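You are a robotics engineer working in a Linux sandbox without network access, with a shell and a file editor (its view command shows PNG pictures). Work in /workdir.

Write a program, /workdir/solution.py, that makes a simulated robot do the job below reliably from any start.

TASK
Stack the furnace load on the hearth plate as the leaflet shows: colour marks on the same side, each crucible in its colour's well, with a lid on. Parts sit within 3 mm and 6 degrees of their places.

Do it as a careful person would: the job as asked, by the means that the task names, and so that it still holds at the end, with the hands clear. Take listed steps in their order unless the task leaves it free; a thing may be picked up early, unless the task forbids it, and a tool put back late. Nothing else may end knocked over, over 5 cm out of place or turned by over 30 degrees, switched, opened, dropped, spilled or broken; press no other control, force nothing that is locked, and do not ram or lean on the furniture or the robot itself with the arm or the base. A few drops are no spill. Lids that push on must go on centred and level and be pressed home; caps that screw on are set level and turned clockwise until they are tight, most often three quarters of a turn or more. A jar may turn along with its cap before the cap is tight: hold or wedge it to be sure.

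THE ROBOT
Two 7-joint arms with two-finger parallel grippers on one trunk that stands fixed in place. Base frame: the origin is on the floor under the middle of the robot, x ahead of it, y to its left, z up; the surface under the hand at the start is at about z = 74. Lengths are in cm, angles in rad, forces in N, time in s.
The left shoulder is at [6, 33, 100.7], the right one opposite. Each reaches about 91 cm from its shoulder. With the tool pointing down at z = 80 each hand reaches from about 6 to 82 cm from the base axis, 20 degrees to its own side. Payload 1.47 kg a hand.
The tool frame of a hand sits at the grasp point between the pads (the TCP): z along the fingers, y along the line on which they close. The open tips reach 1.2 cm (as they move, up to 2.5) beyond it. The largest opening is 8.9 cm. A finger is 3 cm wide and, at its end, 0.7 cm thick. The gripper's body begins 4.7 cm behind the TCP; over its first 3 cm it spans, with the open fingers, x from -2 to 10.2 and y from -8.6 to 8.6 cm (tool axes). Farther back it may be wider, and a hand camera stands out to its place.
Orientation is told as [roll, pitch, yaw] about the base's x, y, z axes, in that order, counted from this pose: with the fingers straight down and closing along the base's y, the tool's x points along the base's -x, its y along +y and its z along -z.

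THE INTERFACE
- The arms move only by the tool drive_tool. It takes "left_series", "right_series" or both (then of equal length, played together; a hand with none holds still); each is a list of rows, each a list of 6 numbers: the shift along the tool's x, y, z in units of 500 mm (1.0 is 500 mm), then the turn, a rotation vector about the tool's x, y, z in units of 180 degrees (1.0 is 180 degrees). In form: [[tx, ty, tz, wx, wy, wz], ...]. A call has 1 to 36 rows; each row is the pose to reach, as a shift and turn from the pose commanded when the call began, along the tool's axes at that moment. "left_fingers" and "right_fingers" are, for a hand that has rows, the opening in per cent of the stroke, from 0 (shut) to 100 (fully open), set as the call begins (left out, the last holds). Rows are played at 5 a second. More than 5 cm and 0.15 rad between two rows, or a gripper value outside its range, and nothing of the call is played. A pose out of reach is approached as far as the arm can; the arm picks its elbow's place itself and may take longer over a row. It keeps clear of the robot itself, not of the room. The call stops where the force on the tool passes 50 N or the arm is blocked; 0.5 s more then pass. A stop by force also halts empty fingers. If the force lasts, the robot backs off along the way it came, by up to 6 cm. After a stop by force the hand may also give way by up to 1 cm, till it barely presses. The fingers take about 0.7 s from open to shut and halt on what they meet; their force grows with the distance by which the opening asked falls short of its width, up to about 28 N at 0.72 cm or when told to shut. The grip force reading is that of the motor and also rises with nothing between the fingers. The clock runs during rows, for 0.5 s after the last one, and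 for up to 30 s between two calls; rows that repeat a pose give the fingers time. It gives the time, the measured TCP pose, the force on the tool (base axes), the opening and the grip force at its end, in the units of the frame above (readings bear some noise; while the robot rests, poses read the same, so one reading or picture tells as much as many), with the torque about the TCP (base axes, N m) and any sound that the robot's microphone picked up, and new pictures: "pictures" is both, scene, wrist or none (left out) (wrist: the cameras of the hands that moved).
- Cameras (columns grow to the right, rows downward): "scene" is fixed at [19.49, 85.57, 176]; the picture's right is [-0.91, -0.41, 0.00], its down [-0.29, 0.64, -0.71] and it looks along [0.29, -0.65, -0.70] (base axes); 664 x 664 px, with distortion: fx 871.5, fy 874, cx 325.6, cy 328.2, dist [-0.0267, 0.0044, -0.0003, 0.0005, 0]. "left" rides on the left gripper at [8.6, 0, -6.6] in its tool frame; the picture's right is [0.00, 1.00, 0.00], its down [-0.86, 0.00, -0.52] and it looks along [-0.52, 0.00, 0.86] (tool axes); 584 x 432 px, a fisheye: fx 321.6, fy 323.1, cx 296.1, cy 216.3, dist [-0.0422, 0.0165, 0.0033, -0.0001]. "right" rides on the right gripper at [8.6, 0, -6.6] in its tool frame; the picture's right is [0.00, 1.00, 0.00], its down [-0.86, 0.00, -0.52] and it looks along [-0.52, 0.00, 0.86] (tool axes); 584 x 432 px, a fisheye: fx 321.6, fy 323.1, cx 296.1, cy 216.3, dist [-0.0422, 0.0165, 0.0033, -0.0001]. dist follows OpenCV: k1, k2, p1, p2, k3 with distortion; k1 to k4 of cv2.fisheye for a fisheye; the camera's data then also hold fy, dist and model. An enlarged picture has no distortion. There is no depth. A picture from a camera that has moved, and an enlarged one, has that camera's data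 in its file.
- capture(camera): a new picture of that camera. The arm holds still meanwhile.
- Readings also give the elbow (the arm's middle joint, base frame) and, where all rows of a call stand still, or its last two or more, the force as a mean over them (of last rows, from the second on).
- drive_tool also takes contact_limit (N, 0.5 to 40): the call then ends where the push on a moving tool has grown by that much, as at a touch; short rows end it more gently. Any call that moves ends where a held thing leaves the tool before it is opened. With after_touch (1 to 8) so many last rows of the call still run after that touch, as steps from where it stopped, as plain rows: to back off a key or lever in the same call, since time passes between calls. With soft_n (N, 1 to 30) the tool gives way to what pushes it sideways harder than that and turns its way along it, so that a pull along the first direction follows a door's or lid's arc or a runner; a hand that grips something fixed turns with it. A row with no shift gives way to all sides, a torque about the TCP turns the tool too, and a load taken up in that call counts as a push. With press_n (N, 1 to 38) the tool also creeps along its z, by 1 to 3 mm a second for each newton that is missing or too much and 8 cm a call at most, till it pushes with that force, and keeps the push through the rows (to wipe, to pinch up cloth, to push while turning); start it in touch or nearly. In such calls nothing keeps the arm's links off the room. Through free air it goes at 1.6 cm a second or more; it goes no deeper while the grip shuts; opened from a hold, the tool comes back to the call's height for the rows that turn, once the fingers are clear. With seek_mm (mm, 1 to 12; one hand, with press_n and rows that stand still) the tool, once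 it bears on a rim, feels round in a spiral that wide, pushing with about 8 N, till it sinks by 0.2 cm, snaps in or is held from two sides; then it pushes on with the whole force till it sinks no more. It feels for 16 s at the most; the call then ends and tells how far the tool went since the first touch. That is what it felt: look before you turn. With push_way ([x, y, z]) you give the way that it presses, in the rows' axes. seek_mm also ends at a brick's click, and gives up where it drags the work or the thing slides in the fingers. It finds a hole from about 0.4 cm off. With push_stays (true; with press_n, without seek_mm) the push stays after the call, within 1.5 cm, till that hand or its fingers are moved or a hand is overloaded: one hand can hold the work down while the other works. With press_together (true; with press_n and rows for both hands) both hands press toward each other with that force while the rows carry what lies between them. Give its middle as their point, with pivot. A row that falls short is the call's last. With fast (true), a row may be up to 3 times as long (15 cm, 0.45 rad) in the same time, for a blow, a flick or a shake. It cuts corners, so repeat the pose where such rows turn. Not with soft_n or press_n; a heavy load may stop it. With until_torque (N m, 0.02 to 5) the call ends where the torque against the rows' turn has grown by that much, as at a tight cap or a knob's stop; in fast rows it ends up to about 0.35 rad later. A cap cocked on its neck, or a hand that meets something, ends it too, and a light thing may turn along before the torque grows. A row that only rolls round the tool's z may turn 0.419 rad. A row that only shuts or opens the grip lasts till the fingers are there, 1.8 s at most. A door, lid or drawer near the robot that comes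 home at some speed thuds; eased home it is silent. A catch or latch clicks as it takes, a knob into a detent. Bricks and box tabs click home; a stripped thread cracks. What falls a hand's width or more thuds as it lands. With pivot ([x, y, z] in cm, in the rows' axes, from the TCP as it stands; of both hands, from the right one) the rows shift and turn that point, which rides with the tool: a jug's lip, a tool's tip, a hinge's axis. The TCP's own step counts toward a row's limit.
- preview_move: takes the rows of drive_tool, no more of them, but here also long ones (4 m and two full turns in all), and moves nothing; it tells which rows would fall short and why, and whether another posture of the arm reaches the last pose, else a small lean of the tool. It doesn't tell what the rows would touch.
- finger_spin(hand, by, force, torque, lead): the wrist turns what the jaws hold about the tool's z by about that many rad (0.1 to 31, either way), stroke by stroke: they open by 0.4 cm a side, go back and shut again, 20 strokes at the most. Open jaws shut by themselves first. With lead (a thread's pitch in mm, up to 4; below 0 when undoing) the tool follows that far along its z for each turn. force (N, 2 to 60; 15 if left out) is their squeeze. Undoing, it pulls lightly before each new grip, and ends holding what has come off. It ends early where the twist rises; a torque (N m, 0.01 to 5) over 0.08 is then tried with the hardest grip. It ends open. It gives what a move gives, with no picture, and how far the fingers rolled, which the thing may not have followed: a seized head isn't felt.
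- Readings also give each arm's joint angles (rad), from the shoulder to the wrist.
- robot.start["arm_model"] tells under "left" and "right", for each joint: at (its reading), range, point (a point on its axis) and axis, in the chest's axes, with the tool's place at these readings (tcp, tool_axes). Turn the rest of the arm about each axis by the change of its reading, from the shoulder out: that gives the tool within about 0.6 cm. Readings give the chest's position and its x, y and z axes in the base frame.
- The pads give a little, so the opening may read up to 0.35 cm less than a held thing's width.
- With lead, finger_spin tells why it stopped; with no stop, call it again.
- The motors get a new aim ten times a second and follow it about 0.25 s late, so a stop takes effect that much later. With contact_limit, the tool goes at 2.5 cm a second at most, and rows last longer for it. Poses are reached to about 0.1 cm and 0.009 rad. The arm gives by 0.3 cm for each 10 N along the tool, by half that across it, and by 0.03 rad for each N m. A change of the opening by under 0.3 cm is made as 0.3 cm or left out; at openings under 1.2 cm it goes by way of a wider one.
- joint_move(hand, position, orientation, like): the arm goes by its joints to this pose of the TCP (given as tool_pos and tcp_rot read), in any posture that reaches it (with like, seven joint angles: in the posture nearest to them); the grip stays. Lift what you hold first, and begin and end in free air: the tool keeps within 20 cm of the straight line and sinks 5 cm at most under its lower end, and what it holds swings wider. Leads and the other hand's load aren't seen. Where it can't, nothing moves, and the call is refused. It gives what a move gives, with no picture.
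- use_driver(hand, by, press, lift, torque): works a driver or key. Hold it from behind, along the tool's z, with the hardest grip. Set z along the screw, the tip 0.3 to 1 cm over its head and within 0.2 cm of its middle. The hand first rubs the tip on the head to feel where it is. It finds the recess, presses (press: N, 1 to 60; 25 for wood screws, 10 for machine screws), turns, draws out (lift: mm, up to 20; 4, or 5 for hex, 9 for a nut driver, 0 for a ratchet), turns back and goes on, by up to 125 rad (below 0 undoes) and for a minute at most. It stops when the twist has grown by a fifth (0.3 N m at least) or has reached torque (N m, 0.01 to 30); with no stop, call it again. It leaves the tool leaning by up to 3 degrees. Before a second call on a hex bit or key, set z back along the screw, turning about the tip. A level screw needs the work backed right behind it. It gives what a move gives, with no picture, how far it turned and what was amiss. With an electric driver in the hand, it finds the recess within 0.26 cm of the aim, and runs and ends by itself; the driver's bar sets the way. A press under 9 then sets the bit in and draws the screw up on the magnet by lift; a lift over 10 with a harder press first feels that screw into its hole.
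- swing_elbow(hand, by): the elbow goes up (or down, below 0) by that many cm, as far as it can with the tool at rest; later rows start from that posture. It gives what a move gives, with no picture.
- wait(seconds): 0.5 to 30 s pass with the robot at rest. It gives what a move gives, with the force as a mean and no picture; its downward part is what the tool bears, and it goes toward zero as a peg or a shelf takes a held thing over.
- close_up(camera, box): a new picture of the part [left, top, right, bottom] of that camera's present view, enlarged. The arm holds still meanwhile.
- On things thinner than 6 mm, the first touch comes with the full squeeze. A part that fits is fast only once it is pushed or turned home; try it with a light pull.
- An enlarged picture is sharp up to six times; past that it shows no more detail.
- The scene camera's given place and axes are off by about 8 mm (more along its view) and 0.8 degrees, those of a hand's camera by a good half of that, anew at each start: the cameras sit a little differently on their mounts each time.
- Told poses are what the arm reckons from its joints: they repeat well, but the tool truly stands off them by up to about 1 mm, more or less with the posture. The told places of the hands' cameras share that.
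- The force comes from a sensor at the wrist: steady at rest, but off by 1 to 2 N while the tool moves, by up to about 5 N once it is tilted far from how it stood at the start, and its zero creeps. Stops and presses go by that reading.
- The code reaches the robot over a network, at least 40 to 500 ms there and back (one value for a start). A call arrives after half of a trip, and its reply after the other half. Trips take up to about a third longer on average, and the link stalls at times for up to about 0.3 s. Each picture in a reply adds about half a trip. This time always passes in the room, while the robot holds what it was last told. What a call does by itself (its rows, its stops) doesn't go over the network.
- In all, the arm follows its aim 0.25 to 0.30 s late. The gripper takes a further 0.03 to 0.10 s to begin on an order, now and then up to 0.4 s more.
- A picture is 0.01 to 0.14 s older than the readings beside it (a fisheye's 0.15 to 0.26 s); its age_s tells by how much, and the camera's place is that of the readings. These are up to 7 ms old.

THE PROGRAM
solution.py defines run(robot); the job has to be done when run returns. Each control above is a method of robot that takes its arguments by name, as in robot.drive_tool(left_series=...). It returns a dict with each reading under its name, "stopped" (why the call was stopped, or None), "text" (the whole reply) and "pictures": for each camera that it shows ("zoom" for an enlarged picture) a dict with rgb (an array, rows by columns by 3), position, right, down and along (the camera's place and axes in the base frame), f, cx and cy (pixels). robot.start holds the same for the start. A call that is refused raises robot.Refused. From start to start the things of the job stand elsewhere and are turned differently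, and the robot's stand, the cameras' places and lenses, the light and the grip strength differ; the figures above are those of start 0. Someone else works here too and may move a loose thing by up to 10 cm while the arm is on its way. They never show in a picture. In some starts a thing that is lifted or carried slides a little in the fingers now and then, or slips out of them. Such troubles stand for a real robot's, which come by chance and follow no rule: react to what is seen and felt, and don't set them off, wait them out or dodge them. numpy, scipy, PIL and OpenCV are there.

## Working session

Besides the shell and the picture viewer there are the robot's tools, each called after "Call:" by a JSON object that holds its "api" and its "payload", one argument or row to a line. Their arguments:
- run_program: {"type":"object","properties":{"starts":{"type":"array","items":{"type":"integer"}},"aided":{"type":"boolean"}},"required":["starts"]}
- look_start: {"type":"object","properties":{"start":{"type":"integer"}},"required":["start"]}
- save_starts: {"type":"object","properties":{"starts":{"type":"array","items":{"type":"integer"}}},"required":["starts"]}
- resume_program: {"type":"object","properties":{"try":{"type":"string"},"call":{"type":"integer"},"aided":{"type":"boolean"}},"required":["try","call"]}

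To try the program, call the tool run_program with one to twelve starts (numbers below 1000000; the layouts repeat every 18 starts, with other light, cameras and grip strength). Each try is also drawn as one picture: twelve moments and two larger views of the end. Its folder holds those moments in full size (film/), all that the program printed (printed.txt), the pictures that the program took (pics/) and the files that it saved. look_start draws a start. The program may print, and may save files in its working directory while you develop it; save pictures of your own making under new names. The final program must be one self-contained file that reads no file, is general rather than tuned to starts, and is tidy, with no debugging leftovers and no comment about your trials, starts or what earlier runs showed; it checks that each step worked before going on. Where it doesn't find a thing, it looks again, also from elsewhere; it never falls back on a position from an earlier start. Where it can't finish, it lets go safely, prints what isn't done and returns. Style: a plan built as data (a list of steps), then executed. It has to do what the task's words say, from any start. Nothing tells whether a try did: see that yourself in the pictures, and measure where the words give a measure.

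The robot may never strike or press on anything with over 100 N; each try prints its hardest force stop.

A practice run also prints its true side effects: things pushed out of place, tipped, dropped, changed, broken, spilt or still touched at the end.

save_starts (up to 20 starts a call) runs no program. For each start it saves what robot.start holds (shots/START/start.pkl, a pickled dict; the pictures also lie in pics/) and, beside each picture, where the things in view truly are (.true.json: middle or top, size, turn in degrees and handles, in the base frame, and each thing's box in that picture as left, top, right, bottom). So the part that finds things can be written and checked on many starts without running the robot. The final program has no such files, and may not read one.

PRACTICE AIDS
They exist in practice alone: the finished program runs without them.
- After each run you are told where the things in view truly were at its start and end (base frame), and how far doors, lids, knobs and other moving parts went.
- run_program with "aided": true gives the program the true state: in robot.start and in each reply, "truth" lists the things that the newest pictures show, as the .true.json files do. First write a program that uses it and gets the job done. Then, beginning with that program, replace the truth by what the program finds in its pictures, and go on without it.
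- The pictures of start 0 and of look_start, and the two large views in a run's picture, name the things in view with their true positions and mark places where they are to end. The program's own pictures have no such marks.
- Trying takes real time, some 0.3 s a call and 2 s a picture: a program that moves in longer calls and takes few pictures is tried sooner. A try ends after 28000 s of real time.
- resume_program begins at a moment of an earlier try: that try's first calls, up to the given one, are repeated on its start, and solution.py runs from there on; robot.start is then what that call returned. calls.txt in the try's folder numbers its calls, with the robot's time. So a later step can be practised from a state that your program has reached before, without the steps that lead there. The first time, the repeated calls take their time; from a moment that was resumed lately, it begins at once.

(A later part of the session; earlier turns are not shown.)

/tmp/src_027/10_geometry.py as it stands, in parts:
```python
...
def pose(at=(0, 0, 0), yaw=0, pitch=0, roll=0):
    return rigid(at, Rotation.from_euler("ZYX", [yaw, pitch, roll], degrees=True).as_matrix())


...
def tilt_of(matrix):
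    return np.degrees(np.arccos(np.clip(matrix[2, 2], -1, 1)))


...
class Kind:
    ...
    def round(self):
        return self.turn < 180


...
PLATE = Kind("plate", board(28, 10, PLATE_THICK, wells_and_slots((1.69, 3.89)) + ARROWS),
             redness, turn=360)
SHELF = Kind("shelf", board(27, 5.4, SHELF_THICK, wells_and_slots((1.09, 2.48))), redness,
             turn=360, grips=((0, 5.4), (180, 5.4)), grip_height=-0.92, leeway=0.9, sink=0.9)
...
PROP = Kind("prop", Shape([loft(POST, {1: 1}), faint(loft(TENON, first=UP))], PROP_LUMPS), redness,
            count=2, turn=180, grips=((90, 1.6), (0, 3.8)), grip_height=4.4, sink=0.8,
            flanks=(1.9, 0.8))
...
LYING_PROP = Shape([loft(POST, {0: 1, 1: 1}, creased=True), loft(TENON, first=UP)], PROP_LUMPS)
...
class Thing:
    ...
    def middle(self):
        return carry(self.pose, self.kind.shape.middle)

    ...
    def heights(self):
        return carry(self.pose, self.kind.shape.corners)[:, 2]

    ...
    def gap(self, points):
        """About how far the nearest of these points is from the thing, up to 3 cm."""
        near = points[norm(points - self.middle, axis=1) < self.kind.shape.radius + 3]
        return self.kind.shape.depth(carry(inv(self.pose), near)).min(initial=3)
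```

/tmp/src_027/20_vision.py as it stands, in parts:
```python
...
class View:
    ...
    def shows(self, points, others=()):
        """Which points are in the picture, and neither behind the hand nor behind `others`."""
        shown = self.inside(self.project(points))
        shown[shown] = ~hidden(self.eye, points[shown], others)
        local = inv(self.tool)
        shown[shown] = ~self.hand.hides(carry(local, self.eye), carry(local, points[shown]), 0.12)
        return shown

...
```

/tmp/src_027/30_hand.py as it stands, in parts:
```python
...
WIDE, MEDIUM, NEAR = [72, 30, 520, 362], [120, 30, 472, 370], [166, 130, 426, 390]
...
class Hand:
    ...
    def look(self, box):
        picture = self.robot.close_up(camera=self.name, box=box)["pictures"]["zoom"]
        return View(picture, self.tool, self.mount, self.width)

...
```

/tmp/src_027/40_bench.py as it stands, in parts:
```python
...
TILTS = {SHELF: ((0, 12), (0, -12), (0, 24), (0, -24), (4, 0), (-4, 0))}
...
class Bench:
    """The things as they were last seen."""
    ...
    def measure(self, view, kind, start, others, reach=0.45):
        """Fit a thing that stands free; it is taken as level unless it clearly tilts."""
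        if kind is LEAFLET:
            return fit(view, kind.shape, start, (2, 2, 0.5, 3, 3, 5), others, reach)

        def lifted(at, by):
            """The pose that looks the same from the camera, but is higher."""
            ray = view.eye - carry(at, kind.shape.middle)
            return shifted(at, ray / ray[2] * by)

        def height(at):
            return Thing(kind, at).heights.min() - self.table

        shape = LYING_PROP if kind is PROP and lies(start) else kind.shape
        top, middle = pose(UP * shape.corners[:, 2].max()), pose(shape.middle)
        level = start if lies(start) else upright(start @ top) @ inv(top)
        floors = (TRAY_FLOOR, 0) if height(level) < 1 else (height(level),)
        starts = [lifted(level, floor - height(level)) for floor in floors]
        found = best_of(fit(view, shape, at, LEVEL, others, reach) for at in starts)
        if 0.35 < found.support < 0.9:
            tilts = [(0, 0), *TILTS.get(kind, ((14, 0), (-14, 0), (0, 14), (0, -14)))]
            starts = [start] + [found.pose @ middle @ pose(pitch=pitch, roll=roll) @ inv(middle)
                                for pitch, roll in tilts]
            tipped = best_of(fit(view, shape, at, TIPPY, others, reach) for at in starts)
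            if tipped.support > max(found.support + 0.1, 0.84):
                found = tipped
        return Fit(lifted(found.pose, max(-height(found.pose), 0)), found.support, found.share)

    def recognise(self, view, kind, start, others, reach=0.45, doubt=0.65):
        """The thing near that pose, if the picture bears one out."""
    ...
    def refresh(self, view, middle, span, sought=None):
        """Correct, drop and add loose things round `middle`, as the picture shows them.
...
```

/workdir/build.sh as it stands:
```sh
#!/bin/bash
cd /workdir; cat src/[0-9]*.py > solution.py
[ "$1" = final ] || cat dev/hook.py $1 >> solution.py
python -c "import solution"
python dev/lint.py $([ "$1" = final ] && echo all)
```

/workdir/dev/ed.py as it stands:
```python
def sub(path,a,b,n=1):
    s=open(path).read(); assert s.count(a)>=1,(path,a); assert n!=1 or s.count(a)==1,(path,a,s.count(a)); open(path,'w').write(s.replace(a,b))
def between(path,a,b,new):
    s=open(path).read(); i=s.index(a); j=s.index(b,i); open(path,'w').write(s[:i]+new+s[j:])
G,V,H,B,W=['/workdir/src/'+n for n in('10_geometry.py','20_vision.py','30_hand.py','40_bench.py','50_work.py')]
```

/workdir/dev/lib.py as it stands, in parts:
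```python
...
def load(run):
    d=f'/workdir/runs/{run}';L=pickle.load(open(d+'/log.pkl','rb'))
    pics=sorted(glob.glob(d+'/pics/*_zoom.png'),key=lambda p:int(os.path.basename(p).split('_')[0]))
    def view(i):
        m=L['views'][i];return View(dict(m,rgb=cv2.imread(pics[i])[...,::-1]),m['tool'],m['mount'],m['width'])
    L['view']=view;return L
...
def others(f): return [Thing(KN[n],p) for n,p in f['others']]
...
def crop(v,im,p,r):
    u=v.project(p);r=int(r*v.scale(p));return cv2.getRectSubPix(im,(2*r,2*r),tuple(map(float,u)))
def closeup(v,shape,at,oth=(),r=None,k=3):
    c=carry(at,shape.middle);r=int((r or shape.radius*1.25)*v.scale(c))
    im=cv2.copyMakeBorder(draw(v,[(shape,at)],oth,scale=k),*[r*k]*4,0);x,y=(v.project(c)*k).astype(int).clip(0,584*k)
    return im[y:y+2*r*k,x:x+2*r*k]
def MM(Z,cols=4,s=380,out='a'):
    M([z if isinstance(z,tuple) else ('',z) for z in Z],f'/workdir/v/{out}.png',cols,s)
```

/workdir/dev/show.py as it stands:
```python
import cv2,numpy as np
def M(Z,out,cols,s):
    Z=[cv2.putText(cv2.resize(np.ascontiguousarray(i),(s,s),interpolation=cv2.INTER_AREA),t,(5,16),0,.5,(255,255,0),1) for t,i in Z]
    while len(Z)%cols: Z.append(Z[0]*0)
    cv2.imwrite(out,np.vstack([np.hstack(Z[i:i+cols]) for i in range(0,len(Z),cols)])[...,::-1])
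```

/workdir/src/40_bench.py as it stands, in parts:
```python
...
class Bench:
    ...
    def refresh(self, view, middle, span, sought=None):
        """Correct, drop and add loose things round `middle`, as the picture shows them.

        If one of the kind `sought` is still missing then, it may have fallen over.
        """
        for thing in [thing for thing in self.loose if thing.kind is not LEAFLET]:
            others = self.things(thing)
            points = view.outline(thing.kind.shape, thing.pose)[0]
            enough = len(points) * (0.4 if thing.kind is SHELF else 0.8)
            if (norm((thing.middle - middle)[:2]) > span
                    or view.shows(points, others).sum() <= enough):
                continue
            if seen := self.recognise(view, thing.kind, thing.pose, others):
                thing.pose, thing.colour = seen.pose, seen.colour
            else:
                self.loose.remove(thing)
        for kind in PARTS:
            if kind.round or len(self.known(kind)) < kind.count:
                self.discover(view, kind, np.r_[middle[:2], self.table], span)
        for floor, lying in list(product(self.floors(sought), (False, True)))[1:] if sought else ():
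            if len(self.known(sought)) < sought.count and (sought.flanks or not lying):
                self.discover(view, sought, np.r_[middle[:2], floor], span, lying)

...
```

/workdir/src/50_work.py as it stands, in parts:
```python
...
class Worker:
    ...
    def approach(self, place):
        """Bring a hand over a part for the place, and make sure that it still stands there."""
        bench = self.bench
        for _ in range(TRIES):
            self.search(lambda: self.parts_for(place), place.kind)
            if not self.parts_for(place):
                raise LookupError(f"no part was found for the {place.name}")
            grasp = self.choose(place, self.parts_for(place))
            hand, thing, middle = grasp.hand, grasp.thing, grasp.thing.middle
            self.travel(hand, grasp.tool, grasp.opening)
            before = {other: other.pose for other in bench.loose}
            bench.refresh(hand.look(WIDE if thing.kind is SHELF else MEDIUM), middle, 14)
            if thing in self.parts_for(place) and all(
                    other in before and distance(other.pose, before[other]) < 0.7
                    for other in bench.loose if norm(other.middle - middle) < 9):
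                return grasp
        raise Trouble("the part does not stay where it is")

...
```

View /workdir/v/a.png

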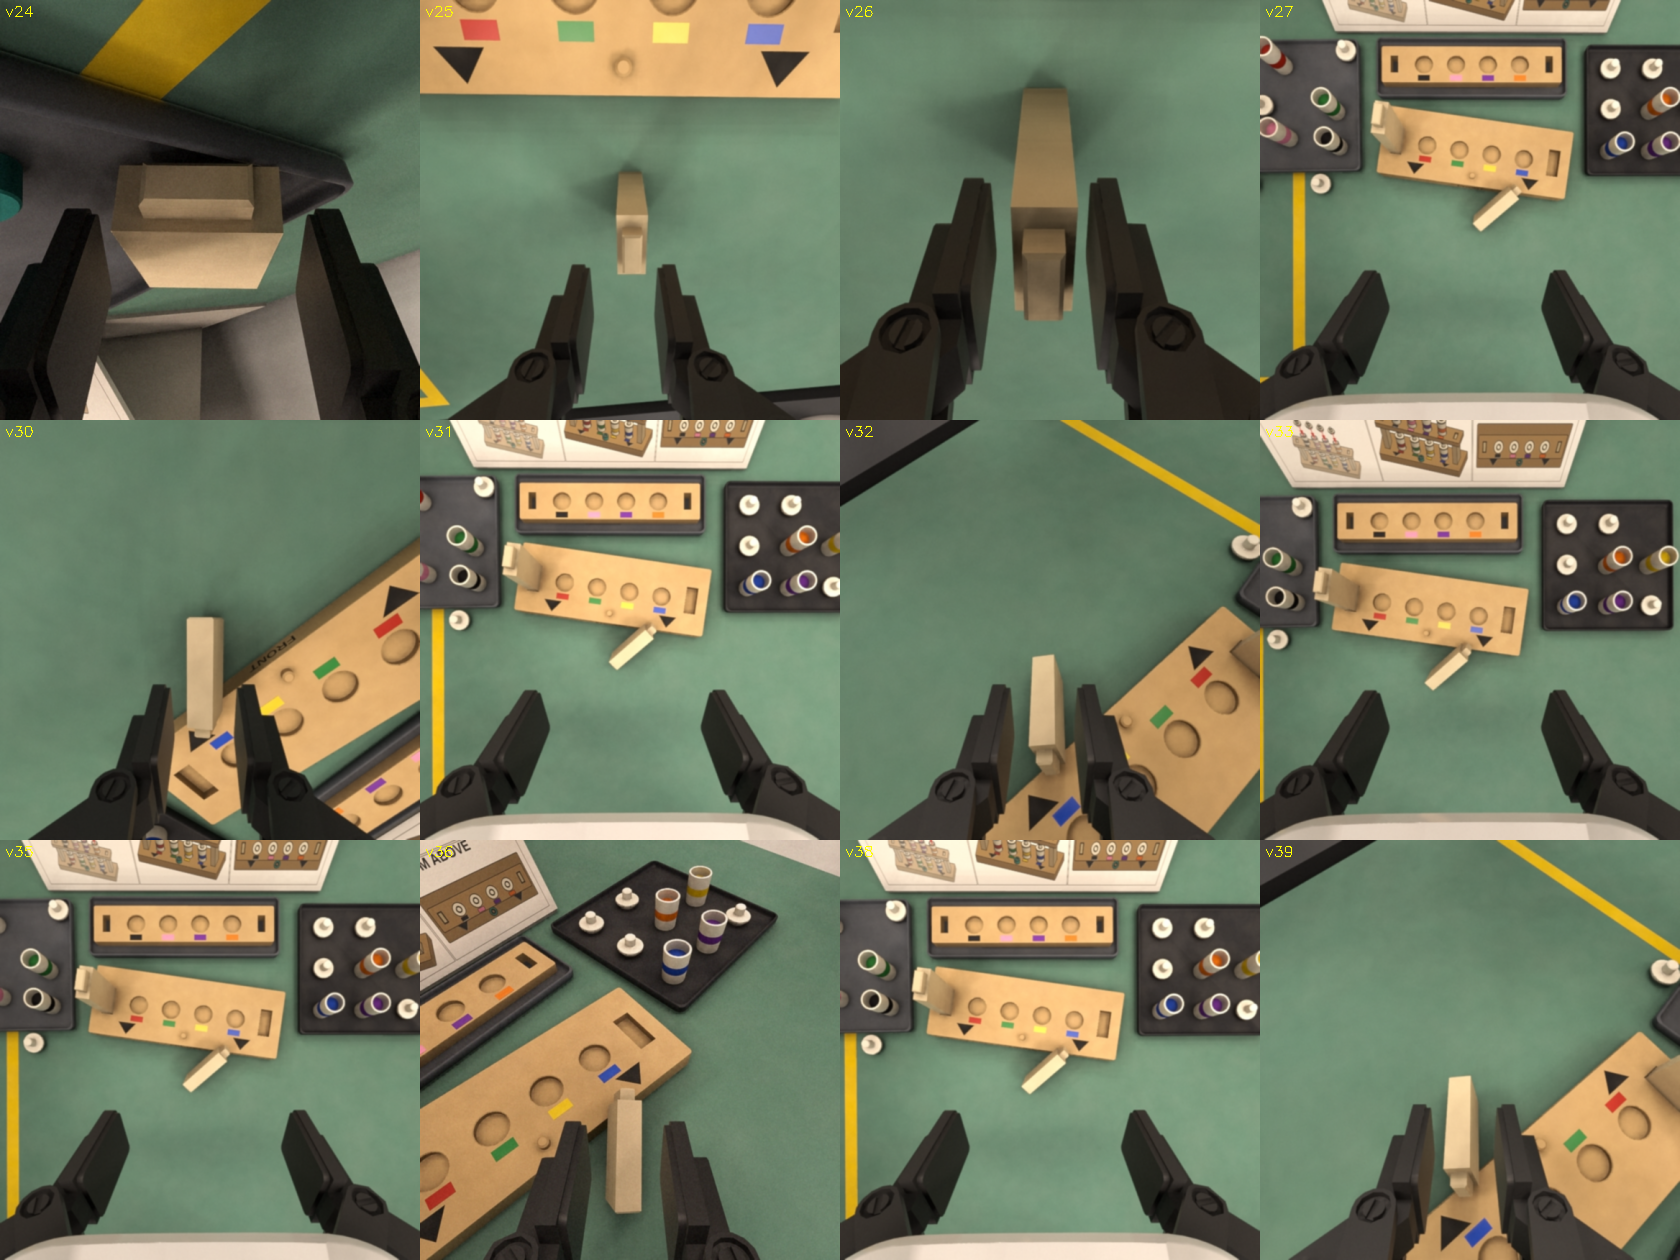

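```bash
cd /workdir && cat > /tmp/a.py <<'E'
import sys; sys.path.insert(0,'dev')
from lib import *
L=load('027_start9')
Z=[]
for i in (27,30,31,32,34,36,37,39):
    v=L['view'](i)
    b=Bench(); 
    f=[f for f in L['fits'] if f['view']==i and f['kind']=='prop'][0]
    oth=others(f)
    pl=[t for t in oth if t.kind is PLATE][0]; b.built['plate']=pl; b.table=pl.pose[2,3]-2
    b.built['p']=[t for t in oth if t.kind is PROP and not t.lying][0]
    b.loose=[t for t in oth if t.kind not in (PLATE,PROP)]
    print(i,'logged',[(round(g['support'],2),round(g['share'],2)) for g in L['fits'] if g['view']==i and g['kind']=='prop' and 'refresh' in g['who'][:3]][:16])
    b.refresh(v,np.array([49,-16,76.]),14,PROP)
    for t in b.loose:
        if t.kind is PROP:
            print('   ',t.pose[:3,3],t.middle,round(tilt_of(t.pose)),t.pose[:3,2],t.heights.min()-b.table); Z.append((f'v{i}',closeup(v,LYING_PROP,t.pose,oth)))
MM(Z,4,400)
E
python /tmp/a.py
```

```text
27 logged []
    [ 48.139 -14.779  74.988] [ 49.229 -16.024  78.464] 25 [ 0.283 -0.323  0.903] 0.0
30 logged [(np.float64(0.61), np.float64(1.0)), (np.float64(0.64), np.float64(1.0)), (np.float64(0.69), np.float64(0.99)), (np.float64(0.71), np.float64(0.99)), (np.float64(0.4), np.float64(1.0)), (np.float64(0.35), np.float64(0.99)), (np.float64(0.7), np.float64(1.0)), (np.float64(0.83), np.float64(1.0)), (np.float64(0.33), np.float64(1.0)), (np.float64(0.42), np.float64(1.0)), (np.float64(0.6), np.float64(1.0)), (np.float64(0.62), np.float64(1.0)), (np.float64(0.23), np.float64(1.0)), (np.float64(0.19), np.float64(1.0)), (np.float64(0.59), np.float64(1.0)), (np.float64(0.61), np.float64(1.0))]
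    [ 47.27  -13.851  76.067] [ 49.73  -16.666  76.988] 76 [ 0.639 -0.731  0.239] 0.0
31 logged []
    [ 51.387 -18.632  76.11 ] [ 48.852 -15.735  76.11 ] 90 [-0.659  0.752  0.   ] 0.004016159530465302
32 logged [(np.float64(0.53), np.float64(0.99)), (np.float64(0.49), np.float64(0.98)), (np.float64(0.58), np.float64(1.0)), (np.float64(0.57), np.float64(1.0)), (np.float64(0.43), np.float64(0.99)), (np.float64(0.39), np.float64(0.97)), (np.float64(0.69), np.float64(0.97)), (np.float64(0.54), np.float64(0.9)), (np.float64(0.51), np.float64(1.0)), (np.float64(0.53), np.float64(1.0)), (np.float64(0.44), np.float64(0.97)), (np.float64(0.38), np.float64(1.0)), (np.float64(0.28), np.float64(0.92)), (np.float64(0.18), np.float64(1.0)), (np.float64(0.51), np.float64(0.98)), (np.float64(0.38), np.float64(1.0))]
    [ 47.562 -13.4    76.164] [ 49.985 -16.187  77.252] 74 [ 0.629 -0.724  0.283] 0.0
34 logged [(np.float64(0.51), np.float64(1.0)), (np.float64(0.47), np.float64(1.0)), (np.float64(0.52), np.float64(1.0)), (np.float64(0.51), np.float64(1.0)), (np.float64(0.46), np.float64(1.0)), (np.float64(0.34), np.float64(1.0)), (np.float64(0.62), np.float64(1.0)), (np.float64(0.55), np.float64(1.0)), (np.float64(0.59), np.float64(1.0)), (np.float64(0.62), np.float64(1.0)), (np.float64(0.65), np.float64(1.0)), (np.float64(0.68), np.float64(1.0)), (np.float64(0.37), np.float64(1.0)), (np.float64(0.41), np.float64(1.0)), (np.float64(0.53), np.float64(0.92)), (np.float64(0.65), np.float64(0.99))]
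36 logged [(np.float64(0.7), np.float64(1.0)), (np.float64(0.53), np.float64(1.0)), (np.float64(0.59), np.float64(1.0)), (np.float64(0.59), np.float64(1.0)), (np.float64(0.56), np.float64(1.0)), (np.float64(0.36), np.float64(1.0)), (np.float64(0.59), np.float64(1.0)), (np.float64(0.76), np.float64(1.0)), (np.float64(0.6), np.float64(1.0)), (np.float64(0.52), np.float64(1.0)), (np.float64(0.73), np.float64(1.0)), (np.float64(0.5), np.float64(1.0)), (np.float64(0.39), np.float64(1.0)), (np.float64(0.51), np.float64(1.0)), (np.float64(0.33), np.float64(1.0)), (np.float64(0.48), np.float64(1.0))]
37 logged [(np.float64(0.49), np.float64(1.0)), (np.float64(0.55), np.float64(1.0)), (np.float64(0.48), np.float64(1.0)), (np.float64(0.51), np.float64(1.0)), (np.float64(0.33), np.float64(1.0)), (np.float64(0.43), np.float64(0.98)), (np.float64(0.53), np.float64(1.0)), (np.float64(0.48), np.float64(0.98)), (np.float64(0.58), np.float64(1.0)), (np.float64(0.59), np.float64(1.0)), (np.float64(0.6), np.float64(1.0)), (np.float64(0.61), np.float64(1.0)), (np.float64(0.33), np.float64(1.0)), (np.float64(0.37), np.float64(0.93)), (np.float64(0.42), np.float64(0.92)), (np.float64(0.62), np.float64(1.0))]
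39 logged [(np.float64(0.38), np.float64(1.0)), (np.float64(0.48), np.float64(1.0)), (np.float64(0.47), np.float64(1.0)), (np.float64(0.39), np.float64(1.0)), (np.float64(0.19), np.float64(1.0)), (np.float64(0.36), np.float64(1.0)), (np.float64(0.58), np.float64(0.96)), (np.float64(0.36), np.float64(1.0)), (np.float64(0.58), np.float64(1.0)), (np.float64(0.55), np.float64(1.0)), (np.float64(0.26), np.float64(1.0)), (np.float64(0.45), np.float64(1.0)), (np.float64(0.54), np.float64(1.0)), (np.float64(0.56), np.float64(1.0)), (np.float64(0.29), np.float64(1.0))]
```

View /workdir/v/a.png

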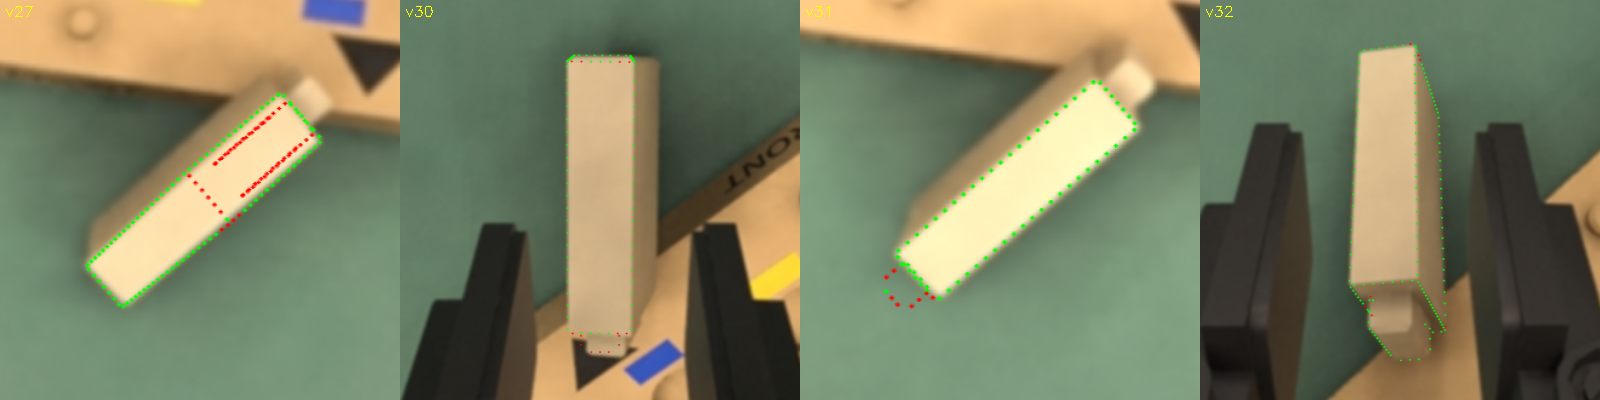

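```bash
cd /workdir && cp src/40_bench.py /tmp/40_old.py && cat > /tmp/e.py <<'E'
import sys; sys.path.insert(0,'dev')
from ed import *
sub(B,'''            tilts = [(0, 0), *TILTS.get(kind, ((14, 0), (-14, 0), (0, 14), (0, -14)))]
            starts = [start] + [found.pose @ middle @ pose(pitch=pitch, roll=roll) @ inv(middle)
                                for pitch, roll in tilts]
''','''            tilts = [(0, 0), *TILTS.get(kind, ((14, 0), (-14, 0), (0, 14), (0, -14)))]
            spins = (0, -16, 16) if shape is LYING_PROP else (0,)
            starts = [start] + [found.pose @ middle @ pose(0, spin, *tilt) @ inv(middle)
                                for spin, tilt in product(spins, tilts)]
''')
sub(W,'''            bench.refresh(hand.look(WIDE if thing.kind is SHELF else MEDIUM), middle, 14)
''','''            view = hand.look(WIDE if thing.kind is SHELF else MEDIUM)
            bench.refresh(view, middle, 14, thing.kind if thing.lying else None)
''')
E
python /tmp/e.py; sed -i '/logged/d' /tmp/a.py; sed -i "s/Z.append/print('      ',t.pose[:3,0],fit(v,LYING_PROP,t.pose,HELD,oth).support);Z.append/" /tmp/a.py; sed -i "s/    b.refresh/    print(i);b.refresh/" /tmp/a.py; time python /tmp/a.py
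```

```text
27
    [ 48.139 -14.779  74.988] [ 49.229 -16.024  78.464] 25 [ 0.283 -0.323  0.903] 0.0
       [ 0.753  0.658 -0.   ] 0.5771812080536913
30
    [ 47.539 -13.529  76.156] [ 49.961 -16.305  77.274] 73 [ 0.629 -0.721  0.29 ] 0.0
       [-0.684 -0.691 -0.233] 0.9312977099236641
31
    [ 51.387 -18.632  76.11 ] [ 48.852 -15.735  76.11 ] 90 [-0.659  0.752  0.   ] 0.004016159530465302
       [ 0.752  0.659 -0.   ] 0.9014084507042254
32
    [ 47.562 -13.4    76.164] [ 49.985 -16.187  77.252] 74 [ 0.629 -0.724  0.283] 0.0
       [-0.683 -0.689 -0.243] 0.9387755102040817
34
36
37
39
real	3m54.300s
user	3m53.097s
sys	0m1.379s
```

View /workdir/v/a.png

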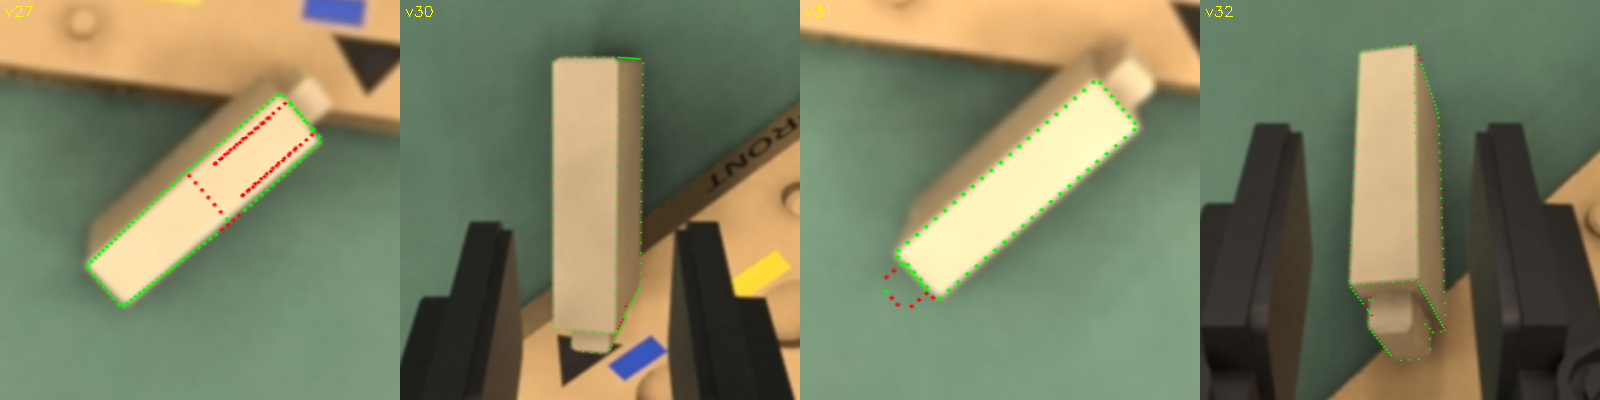

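```bash
cd /workdir && cat > /tmp/a.py <<'E'
import sys; sys.path.insert(0,'dev')
from lib import *
Z=[]
for run,ids,p in (('027_start5',(47,50,51,52,55,56),(53,33,76)),('027_start16',(49,52,54),(66,38.5,76))):
    L=load(run)
    for i in ids:
        v=L['view'](i); im=v.image.clip(0,255).astype(np.uint8)
        Z.append((f'{run[9:]} v{i}',crop(v,im,np.array(p,float),7)))
        for f in L['fits']:
            if f['view']==i and f['kind'] in('lid','crucible') and norm(f['pose'][:2,3]-p[:2])<3 and f['support']>.72: print(run,i,f['kind'],f['who'][:3],f['pose'][:3,3],round(tilt_of(f['pose'])),round(f['support'],2),round(f['share'],2))
MM(Z,5,360)
E
python /tmp/a.py | awk 'NR%3==0' | head -40
```

```text
027_start5 47 lid ['measure', 'recognise', 'discover'] [53.35  32.019 74.13 ] 23 0.85 1.0
027_start5 47 lid ['measure', 'recognise', 'discover'] [53.04  34.061 74.384] 1 0.78 0.83
027_start5 47 lid ['measure', 'recognise', 'discover'] [53.259 34.024 74.517] 12 0.86 0.85
027_start5 47 crucible ['measure', 'recognise', 'discover'] [53.348 30.712 77.699] 89 0.73 1.0
027_start5 47 crucible ['measure', 'recognise', 'discover'] [53.332 30.715 77.676] 89 0.75 1.0
027_start5 47 crucible ['measure', 'recognise', 'discover'] [53.336 30.85  77.281] 88 0.74 1.0
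027_start5 47 crucible ['measure', 'recognise', 'discover'] [53.342 30.624 77.824] 106 0.81 1.0
027_start5 47 crucible ['measure', 'recognise', 'discover'] [52.784 34.198 76.779] 80 0.77 1.0
027_start5 47 crucible ['measure', 'recognise', 'discover'] [52.794 34.182 76.772] 79 0.8 1.0
027_start5 50 crucible ['measure', 'recognise', 'discover'] [53.126 33.547 76.803] 84 0.84 1.0
027_start5 50 crucible ['measure', 'recognise', 'discover'] [53.146 33.544 76.814] 84 0.82 1.0
027_start5 51 crucible ['measure', 'recognise', 'refresh'] [52.81  34.897 75.492] 87 0.95 0.86
027_start5 51 crucible ['measure', 'recognise', 'refresh'] [52.815 34.88  75.504] 87 0.94 0.85
027_start5 55 crucible ['measure', 'recognise', 'refresh'] [52.793 34.931 75.437] 87 0.99 0.79
027_start16 49 lid ['measure', 'recognise', 'discover'] [65.713 38.826 74.639] 23 0.82 1.0
027_start16 54 lid ['measure', 'recognise', 'refresh'] [66.435 38.786 74.715] 30 0.75 1.0
027_start16 54 lid ['measure', 'recognise', 'discover'] [66.287 39.232 74.657] 8 0.8 1.0
027_start16 54 lid ['measure', 'recognise', 'discover'] [66.224 39.357 74.655] 16 0.82 1.0
```

View /workdir/v/a.png

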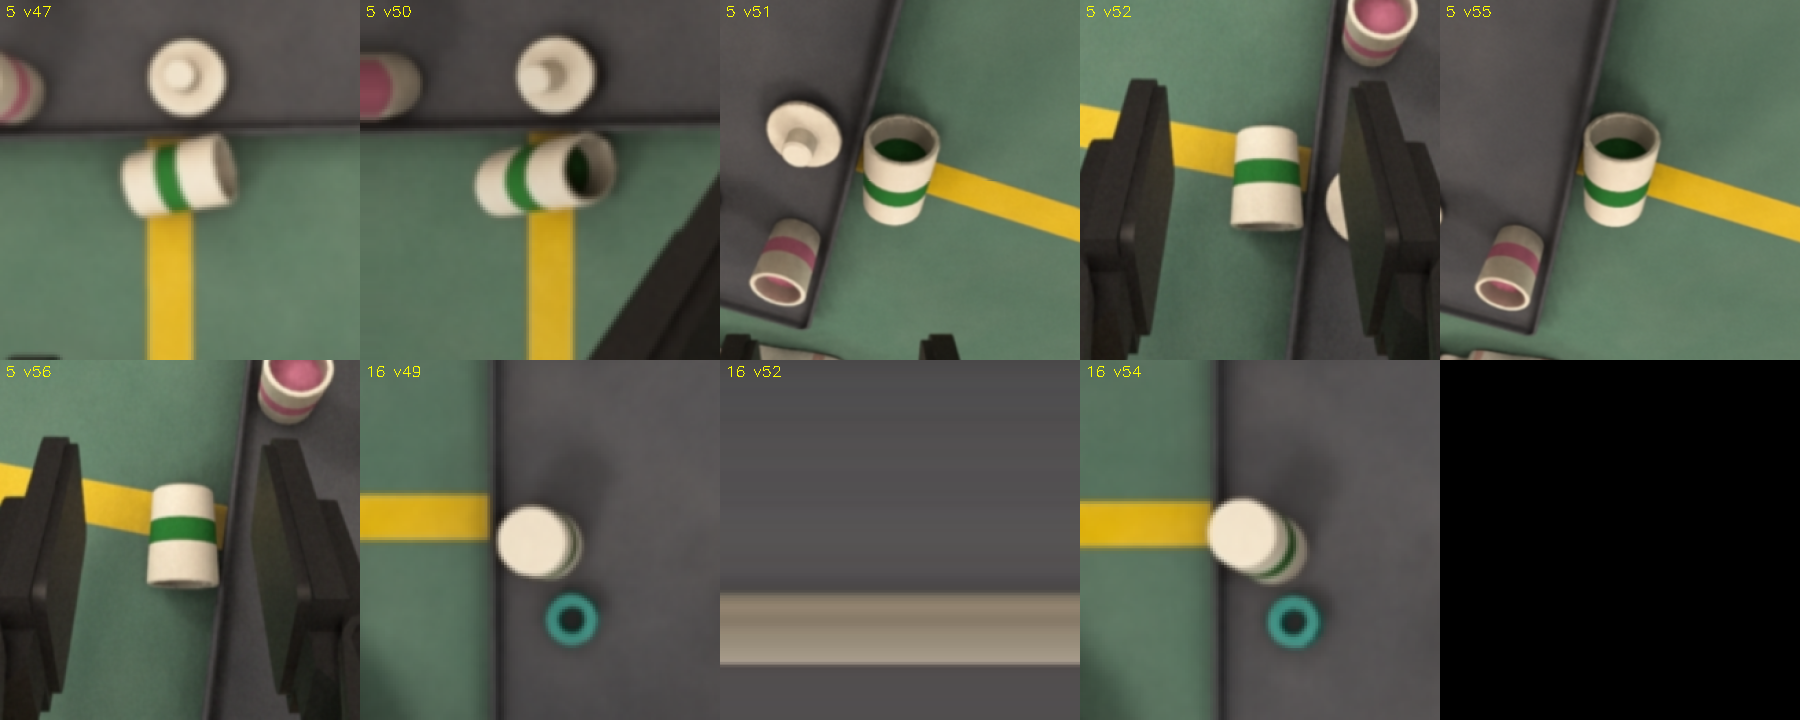

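```bash
cd /workdir && cat > /tmp/e.py <<'E'
import sys; sys.path.insert(0,'dev')
from ed import *
sub(B,'''            if (norm((thing.middle - middle)[:2]) > span
                    or view.shows(points, others).sum() <= enough):
                continue
            if seen := self.recognise(view, thing.kind, thing.pose, others):
                thing.pose, thing.colour = seen.pose, seen.colour
            else:
                self.loose.remove(thing)
''','''            if norm((thing.middle - middle)[:2]) > span:
                continue
            if view.shows(points, others).sum() <= enough:
                if any(other.gap(thing.middle[None]) < 0 for other in others):
                    self.loose.remove(thing)
            elif seen := self.recognise(view, thing.kind, thing.pose, others):
                thing.pose, thing.colour = seen.pose, seen.colour
            else:
                self.loose.remove(thing)
''')
E
python /tmp/e.py; ./build.sh dev/inj_drop.py && rm -rf /tmp/src_028 && cp -r src /tmp/src_028
```

```text
(no output)
```

Call:
{"api": "run_program", "payload": {
  "starts": [9,5,14,17]
}}

```text
start 9: the program ran to its end; ended at 667 s after 296 calls; force stops 0; side effects: none; picture: runs/028_start9/film.png
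truly, at the start (base frame, cm): hearth plate middle [58.1, -13.4, 75.5], turned -98.0 degrees; kiln shelf middle [71.5, -13.0, 75.1], turned -90.0 degrees; kiln prop middle [71.3, 20.4, 78.4], turned -89.0 degrees; kiln prop middle [70.8, -46.9, 78.4], turned -90.0 degrees; firing ring middle [65.4, 26.5, 75.0], turned -89.0 degrees; red powder crucible middle [71.8, 15.8, 76.4], turned 61.0 degrees; crucible lid middle [53.8, 21.0, 75.1], turned -117.0 degrees; green powder crucible middle [64.9, 7.8, 76.4], turned -121.0 degrees; crucible lid middle [65.5, 18.5, 75.5], turned 9.0 degrees; yellow powder crucible middle [65.0, -46.9, 76.4], turned -90.0 degrees; crucible lid middle [53.8, 10.1, 75.1], turned 93.0 degrees; blue powder crucible middle [58.8, -34.1, 76.4], turned -90.0 degrees; crucible lid middle [73.8, 6.0, 75.5], turned -33.0 degrees; black powder crucible middle [59.5, 7.4, 76.4], turned -89.0 degrees; crucible lid middle [58.8, -46.9, 75.5], turned -90.0 degrees; pink powder crucible middle [60.8, 15.0, 76.4], turned 119.0 degrees
truly, at the end (base frame, cm): hearth plate middle [58.1, -13.4, 75.5], turned -98.0 degrees; kiln shelf middle [71.5, -13.0, 75.1], turned -90.0 degrees; kiln prop middle [59.7, -2.0, 79.2], turned -98.0 degrees; kiln prop middle [56.5, -24.9, 79.2], turned -98.0 degrees; firing ring middle [65.4, 26.5, 75.0], turned -89.0 degrees; red powder crucible middle [59.2, -6.4, 77.5], turned 45.0 degrees; crucible lid middle [53.8, 21.0, 75.1], turned -117.0 degrees; green powder crucible middle [58.5, -11.1, 77.5], turned 179.0 degrees; crucible lid middle [65.5, 18.5, 75.5], turned 9.0 degrees; yellow powder crucible middle [57.8, -15.8, 77.5], turned -25.0 degrees; crucible lid middle [53.8, 10.1, 75.1], turned 93.0 degrees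; blue powder crucible middle [57.2, -20.5, 77.5], turned 169.0 degrees; crucible lid middle [73.8, 6.0, 75.5], turned -33.0 degrees; black powder crucible middle [59.5, 7.4, 76.4], turned -89.0 degrees; crucible lid middle [59.3, -46.6, 75.5], turned -87.0 degrees; pink powder crucible middle [60.8, 15.0, 76.4], turned 119.0 degrees

start 5: the program ran to its end; ended at 752 s after 320 calls; force stops 0; side effects: none; picture: runs/028_start5/film.png
truly, at the start (base frame, cm): hearth plate middle [57.4, 6.5, 75.5], turned -94.0 degrees; kiln shelf middle [70.1, 7.2, 75.1], turned -90.0 degrees; kiln prop middle [70.4, 40.2, 78.4], turned -89.0 degrees; kiln prop middle [70.8, -26.9, 78.4], turned -90.0 degrees; firing ring middle [64.5, 46.3, 75.0], turned -89.0 degrees; red powder crucible middle [71.2, 33.2, 76.4], turned 132.0 degrees; crucible lid middle [57.1, 32.9, 75.5], turned -172.0 degrees; green powder crucible middle [53.6, 25.6, 76.0], turned -122.0 degrees; crucible lid middle [64.9, 27.3, 75.5], turned -89.0 degrees; yellow powder crucible middle [65.0, -26.9, 76.4], turned -90.0 degrees; crucible lid middle [62.2, 39.1, 75.5], turned 149.0 degrees; blue powder crucible middle [58.8, -14.1, 76.4], turned -90.0 degrees; crucible lid middle [71.7, 26.8, 75.5], turned 78.0 degrees; black powder crucible middle [64.1, 33.4, 76.4], turned -72.0 degrees; crucible lid middle [58.8, -26.9, 75.5], turned -90.0 degrees; pink powder crucible middle [56.6, 40.1, 76.4], turned -122.0 degrees
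truly, at the end (base frame, cm): hearth plate middle [57.4, 6.5, 75.5], turned -94.0 degrees; kiln shelf middle [70.1, 7.2, 75.1], turned -90.0 degrees; kiln prop middle [56.6, -5.1, 79.2], turned -94.0 degrees; kiln prop middle [58.1, 18.0, 79.2], turned -94.0 degrees; firing ring middle [64.5, 46.3, 75.0], turned -89.0 degrees; red powder crucible middle [57.9, 13.6, 77.5], turned 91.0 degrees; crucible lid middle [57.1, 32.9, 75.5], turned -172.0 degrees; green powder crucible middle [57.6, 8.9, 77.5], turned -138.0 degrees; crucible lid middle [64.9, 27.3, 75.5], turned -89.0 degrees; yellow powder crucible middle [57.3, 4.1, 77.5], turned 29.0 degrees; crucible lid middle [62.2, 39.1, 75.5], turned 149.0 degrees; blue powder crucible middle [56.9, -0.7, 77.5], turned -2.0 degrees; crucible lid middle [71.7, 26.8, 75.5], turned 78.0 degrees; black powder crucible middle [64.1, 33.4, 76.4], turned -72.0 degrees; crucible lid middle [58.8, -26.9, 75.5], turned -90.0 degrees; pink powder crucible middle [56.6, 40.1, 76.4], turned -122.0 degrees

start 14: the program ran to its end; ended at 971 s after 368 calls; force stops 0; side effects: none; picture: runs/028_start14/film.png
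truly, at the start (base frame, cm): hearth plate middle [57.8, 5.9, 75.5], turned -98.0 degrees; kiln shelf middle [71.5, 7.0, 75.1], turned -90.0 degrees; kiln prop middle [69.5, 39.0, 78.4], turned 157.0 degrees; kiln prop middle [69.9, -27.8, 78.4], turned -94.0 degrees; firing ring middle [65.0, 46.9, 75.0], turned -90.0 degrees; red powder crucible middle [65.0, 34.3, 76.4], turned -90.0 degrees; crucible lid middle [58.8, 34.3, 75.5], turned -90.0 degrees; green powder crucible middle [58.8, 40.7, 76.4], turned -90.0 degrees; crucible lid middle [70.3, 32.7, 75.5], turned -53.0 degrees; yellow powder crucible middle [64.1, -27.4, 76.4], turned -94.0 degrees; crucible lid middle [53.8, 26.3, 75.3], turned 146.0 degrees; blue powder crucible middle [58.7, -14.3, 76.4], turned -94.0 degrees; crucible lid middle [71.2, 27.9, 75.5], turned -90.0 degrees; black powder crucible middle [64.2, 28.7, 76.4], turned -70.0 degrees; crucible lid middle [57.9, -27.0, 75.5], turned -94.0 degrees; pink powder crucible middle [65.0, 40.7, 76.4], turned -90.0 degrees
truly, at the end (base frame, cm): hearth plate middle [57.8, 5.9, 75.5], turned -98.0 degrees; kiln shelf middle [71.5, 7.0, 75.1], turned -90.0 degrees; kiln prop middle [56.2, -5.6, 79.2], turned 82.0 degrees; kiln prop middle [59.4, 17.4, 79.2], turned -98.0 degrees; firing ring middle [65.0, 46.9, 75.0], turned -90.0 degrees; red powder crucible middle [58.9, 13.1, 77.5], turned -3.0 degrees; crucible lid middle [58.8, 34.3, 75.5], turned -90.0 degrees; green powder crucible middle [58.2, 8.3, 77.5], turned -76.0 degrees; crucible lid middle [70.5, 32.7, 75.5], turned -54.0 degrees; yellow powder crucible middle [57.6, 3.5, 77.5], turned -115.0 degrees; crucible lid middle [53.8, 26.3, 75.3], turned 146.0 degrees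; blue powder crucible middle [56.9, -1.2, 77.5], turned -43.0 degrees; crucible lid middle [71.2, 27.9, 75.5], turned -90.0 degrees; black powder crucible middle [64.1, 28.5, 76.4], turned -71.0 degrees; crucible lid middle [57.9, -27.0, 75.5], turned -94.0 degrees; pink powder crucible middle [45.9, 7.5, 76.0], turned -132.0 degrees

start 17: the program ran to its end; ended at 1031 s after 376 calls; force stops 0; side effects: none; picture: runs/028_start17/film.png
truly, at the start (base frame, cm): hearth plate middle [62.8, 2.1, 75.5], turned -83.0 degrees; kiln shelf middle [76.5, 2.0, 75.1], turned -90.0 degrees; kiln prop middle [75.8, 35.7, 78.4], turned -90.0 degrees; kiln prop middle [74.1, -32.3, 78.4], turned -97.0 degrees; firing ring middle [70.0, 41.9, 75.0], turned -90.0 degrees; red powder crucible middle [58.6, 23.8, 76.0], turned 101.0 degrees; crucible lid middle [64.7, 28.1, 75.5], turned -112.0 degrees; green powder crucible middle [64.7, 33.7, 76.4], turned -37.0 degrees; crucible lid middle [58.8, 33.8, 75.3], turned 12.0 degrees; yellow powder crucible middle [68.3, -31.6, 76.4], turned -97.0 degrees; crucible lid middle [74.4, 29.5, 75.5], turned -77.0 degrees; blue powder crucible middle [63.7, -18.1, 76.4], turned -97.0 degrees; crucible lid middle [72.2, 21.5, 75.5], turned 96.0 degrees; black powder crucible middle [66.0, 22.6, 76.4], turned -23.0 degrees; crucible lid middle [62.2, -30.8, 75.5], turned -97.0 degrees; pink powder crucible middle [70.0, 35.7, 76.4], turned -90.0 degrees
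truly, at the end (base frame, cm): hearth plate middle [62.9, 2.1, 75.5], turned -83.0 degrees; kiln shelf middle [76.5, 2.0, 75.1], turned -90.0 degrees; kiln prop middle [64.3, -9.4, 79.2], turned -83.0 degrees; kiln prop middle [61.5, 13.6, 79.2], turned -83.0 degrees; firing ring middle [70.0, 41.9, 75.0], turned -90.0 degrees; red powder crucible middle [62.0, 9.2, 77.5], turned -85.0 degrees; crucible lid middle [64.1, 25.8, 75.5], turned -68.0 degrees; green powder crucible middle [62.5, 4.4, 77.5], turned -22.0 degrees; crucible lid middle [58.8, 33.8, 75.3], turned 12.0 degrees; yellow powder crucible middle [63.2, -0.3, 77.5], turned -19.0 degrees; crucible lid middle [52.2, -9.4, 75.1], turned -132.0 degrees; blue powder crucible middle [63.7, -5.0, 77.5], turned -35.0 degrees; crucible lid middle [72.2, 21.5, 75.5], turned 96.0 degrees; black powder crucible middle [51.0, 0.6, 76.0], turned -2.0 degrees; crucible lid middle [62.2, -30.8, 75.5], turned -97.0 degrees; pink powder crucible middle [68.5, 35.3, 76.4], turned -92.0 degrees
```

```bash
cd /workdir && ./build.sh
```

```text
(no output)
```

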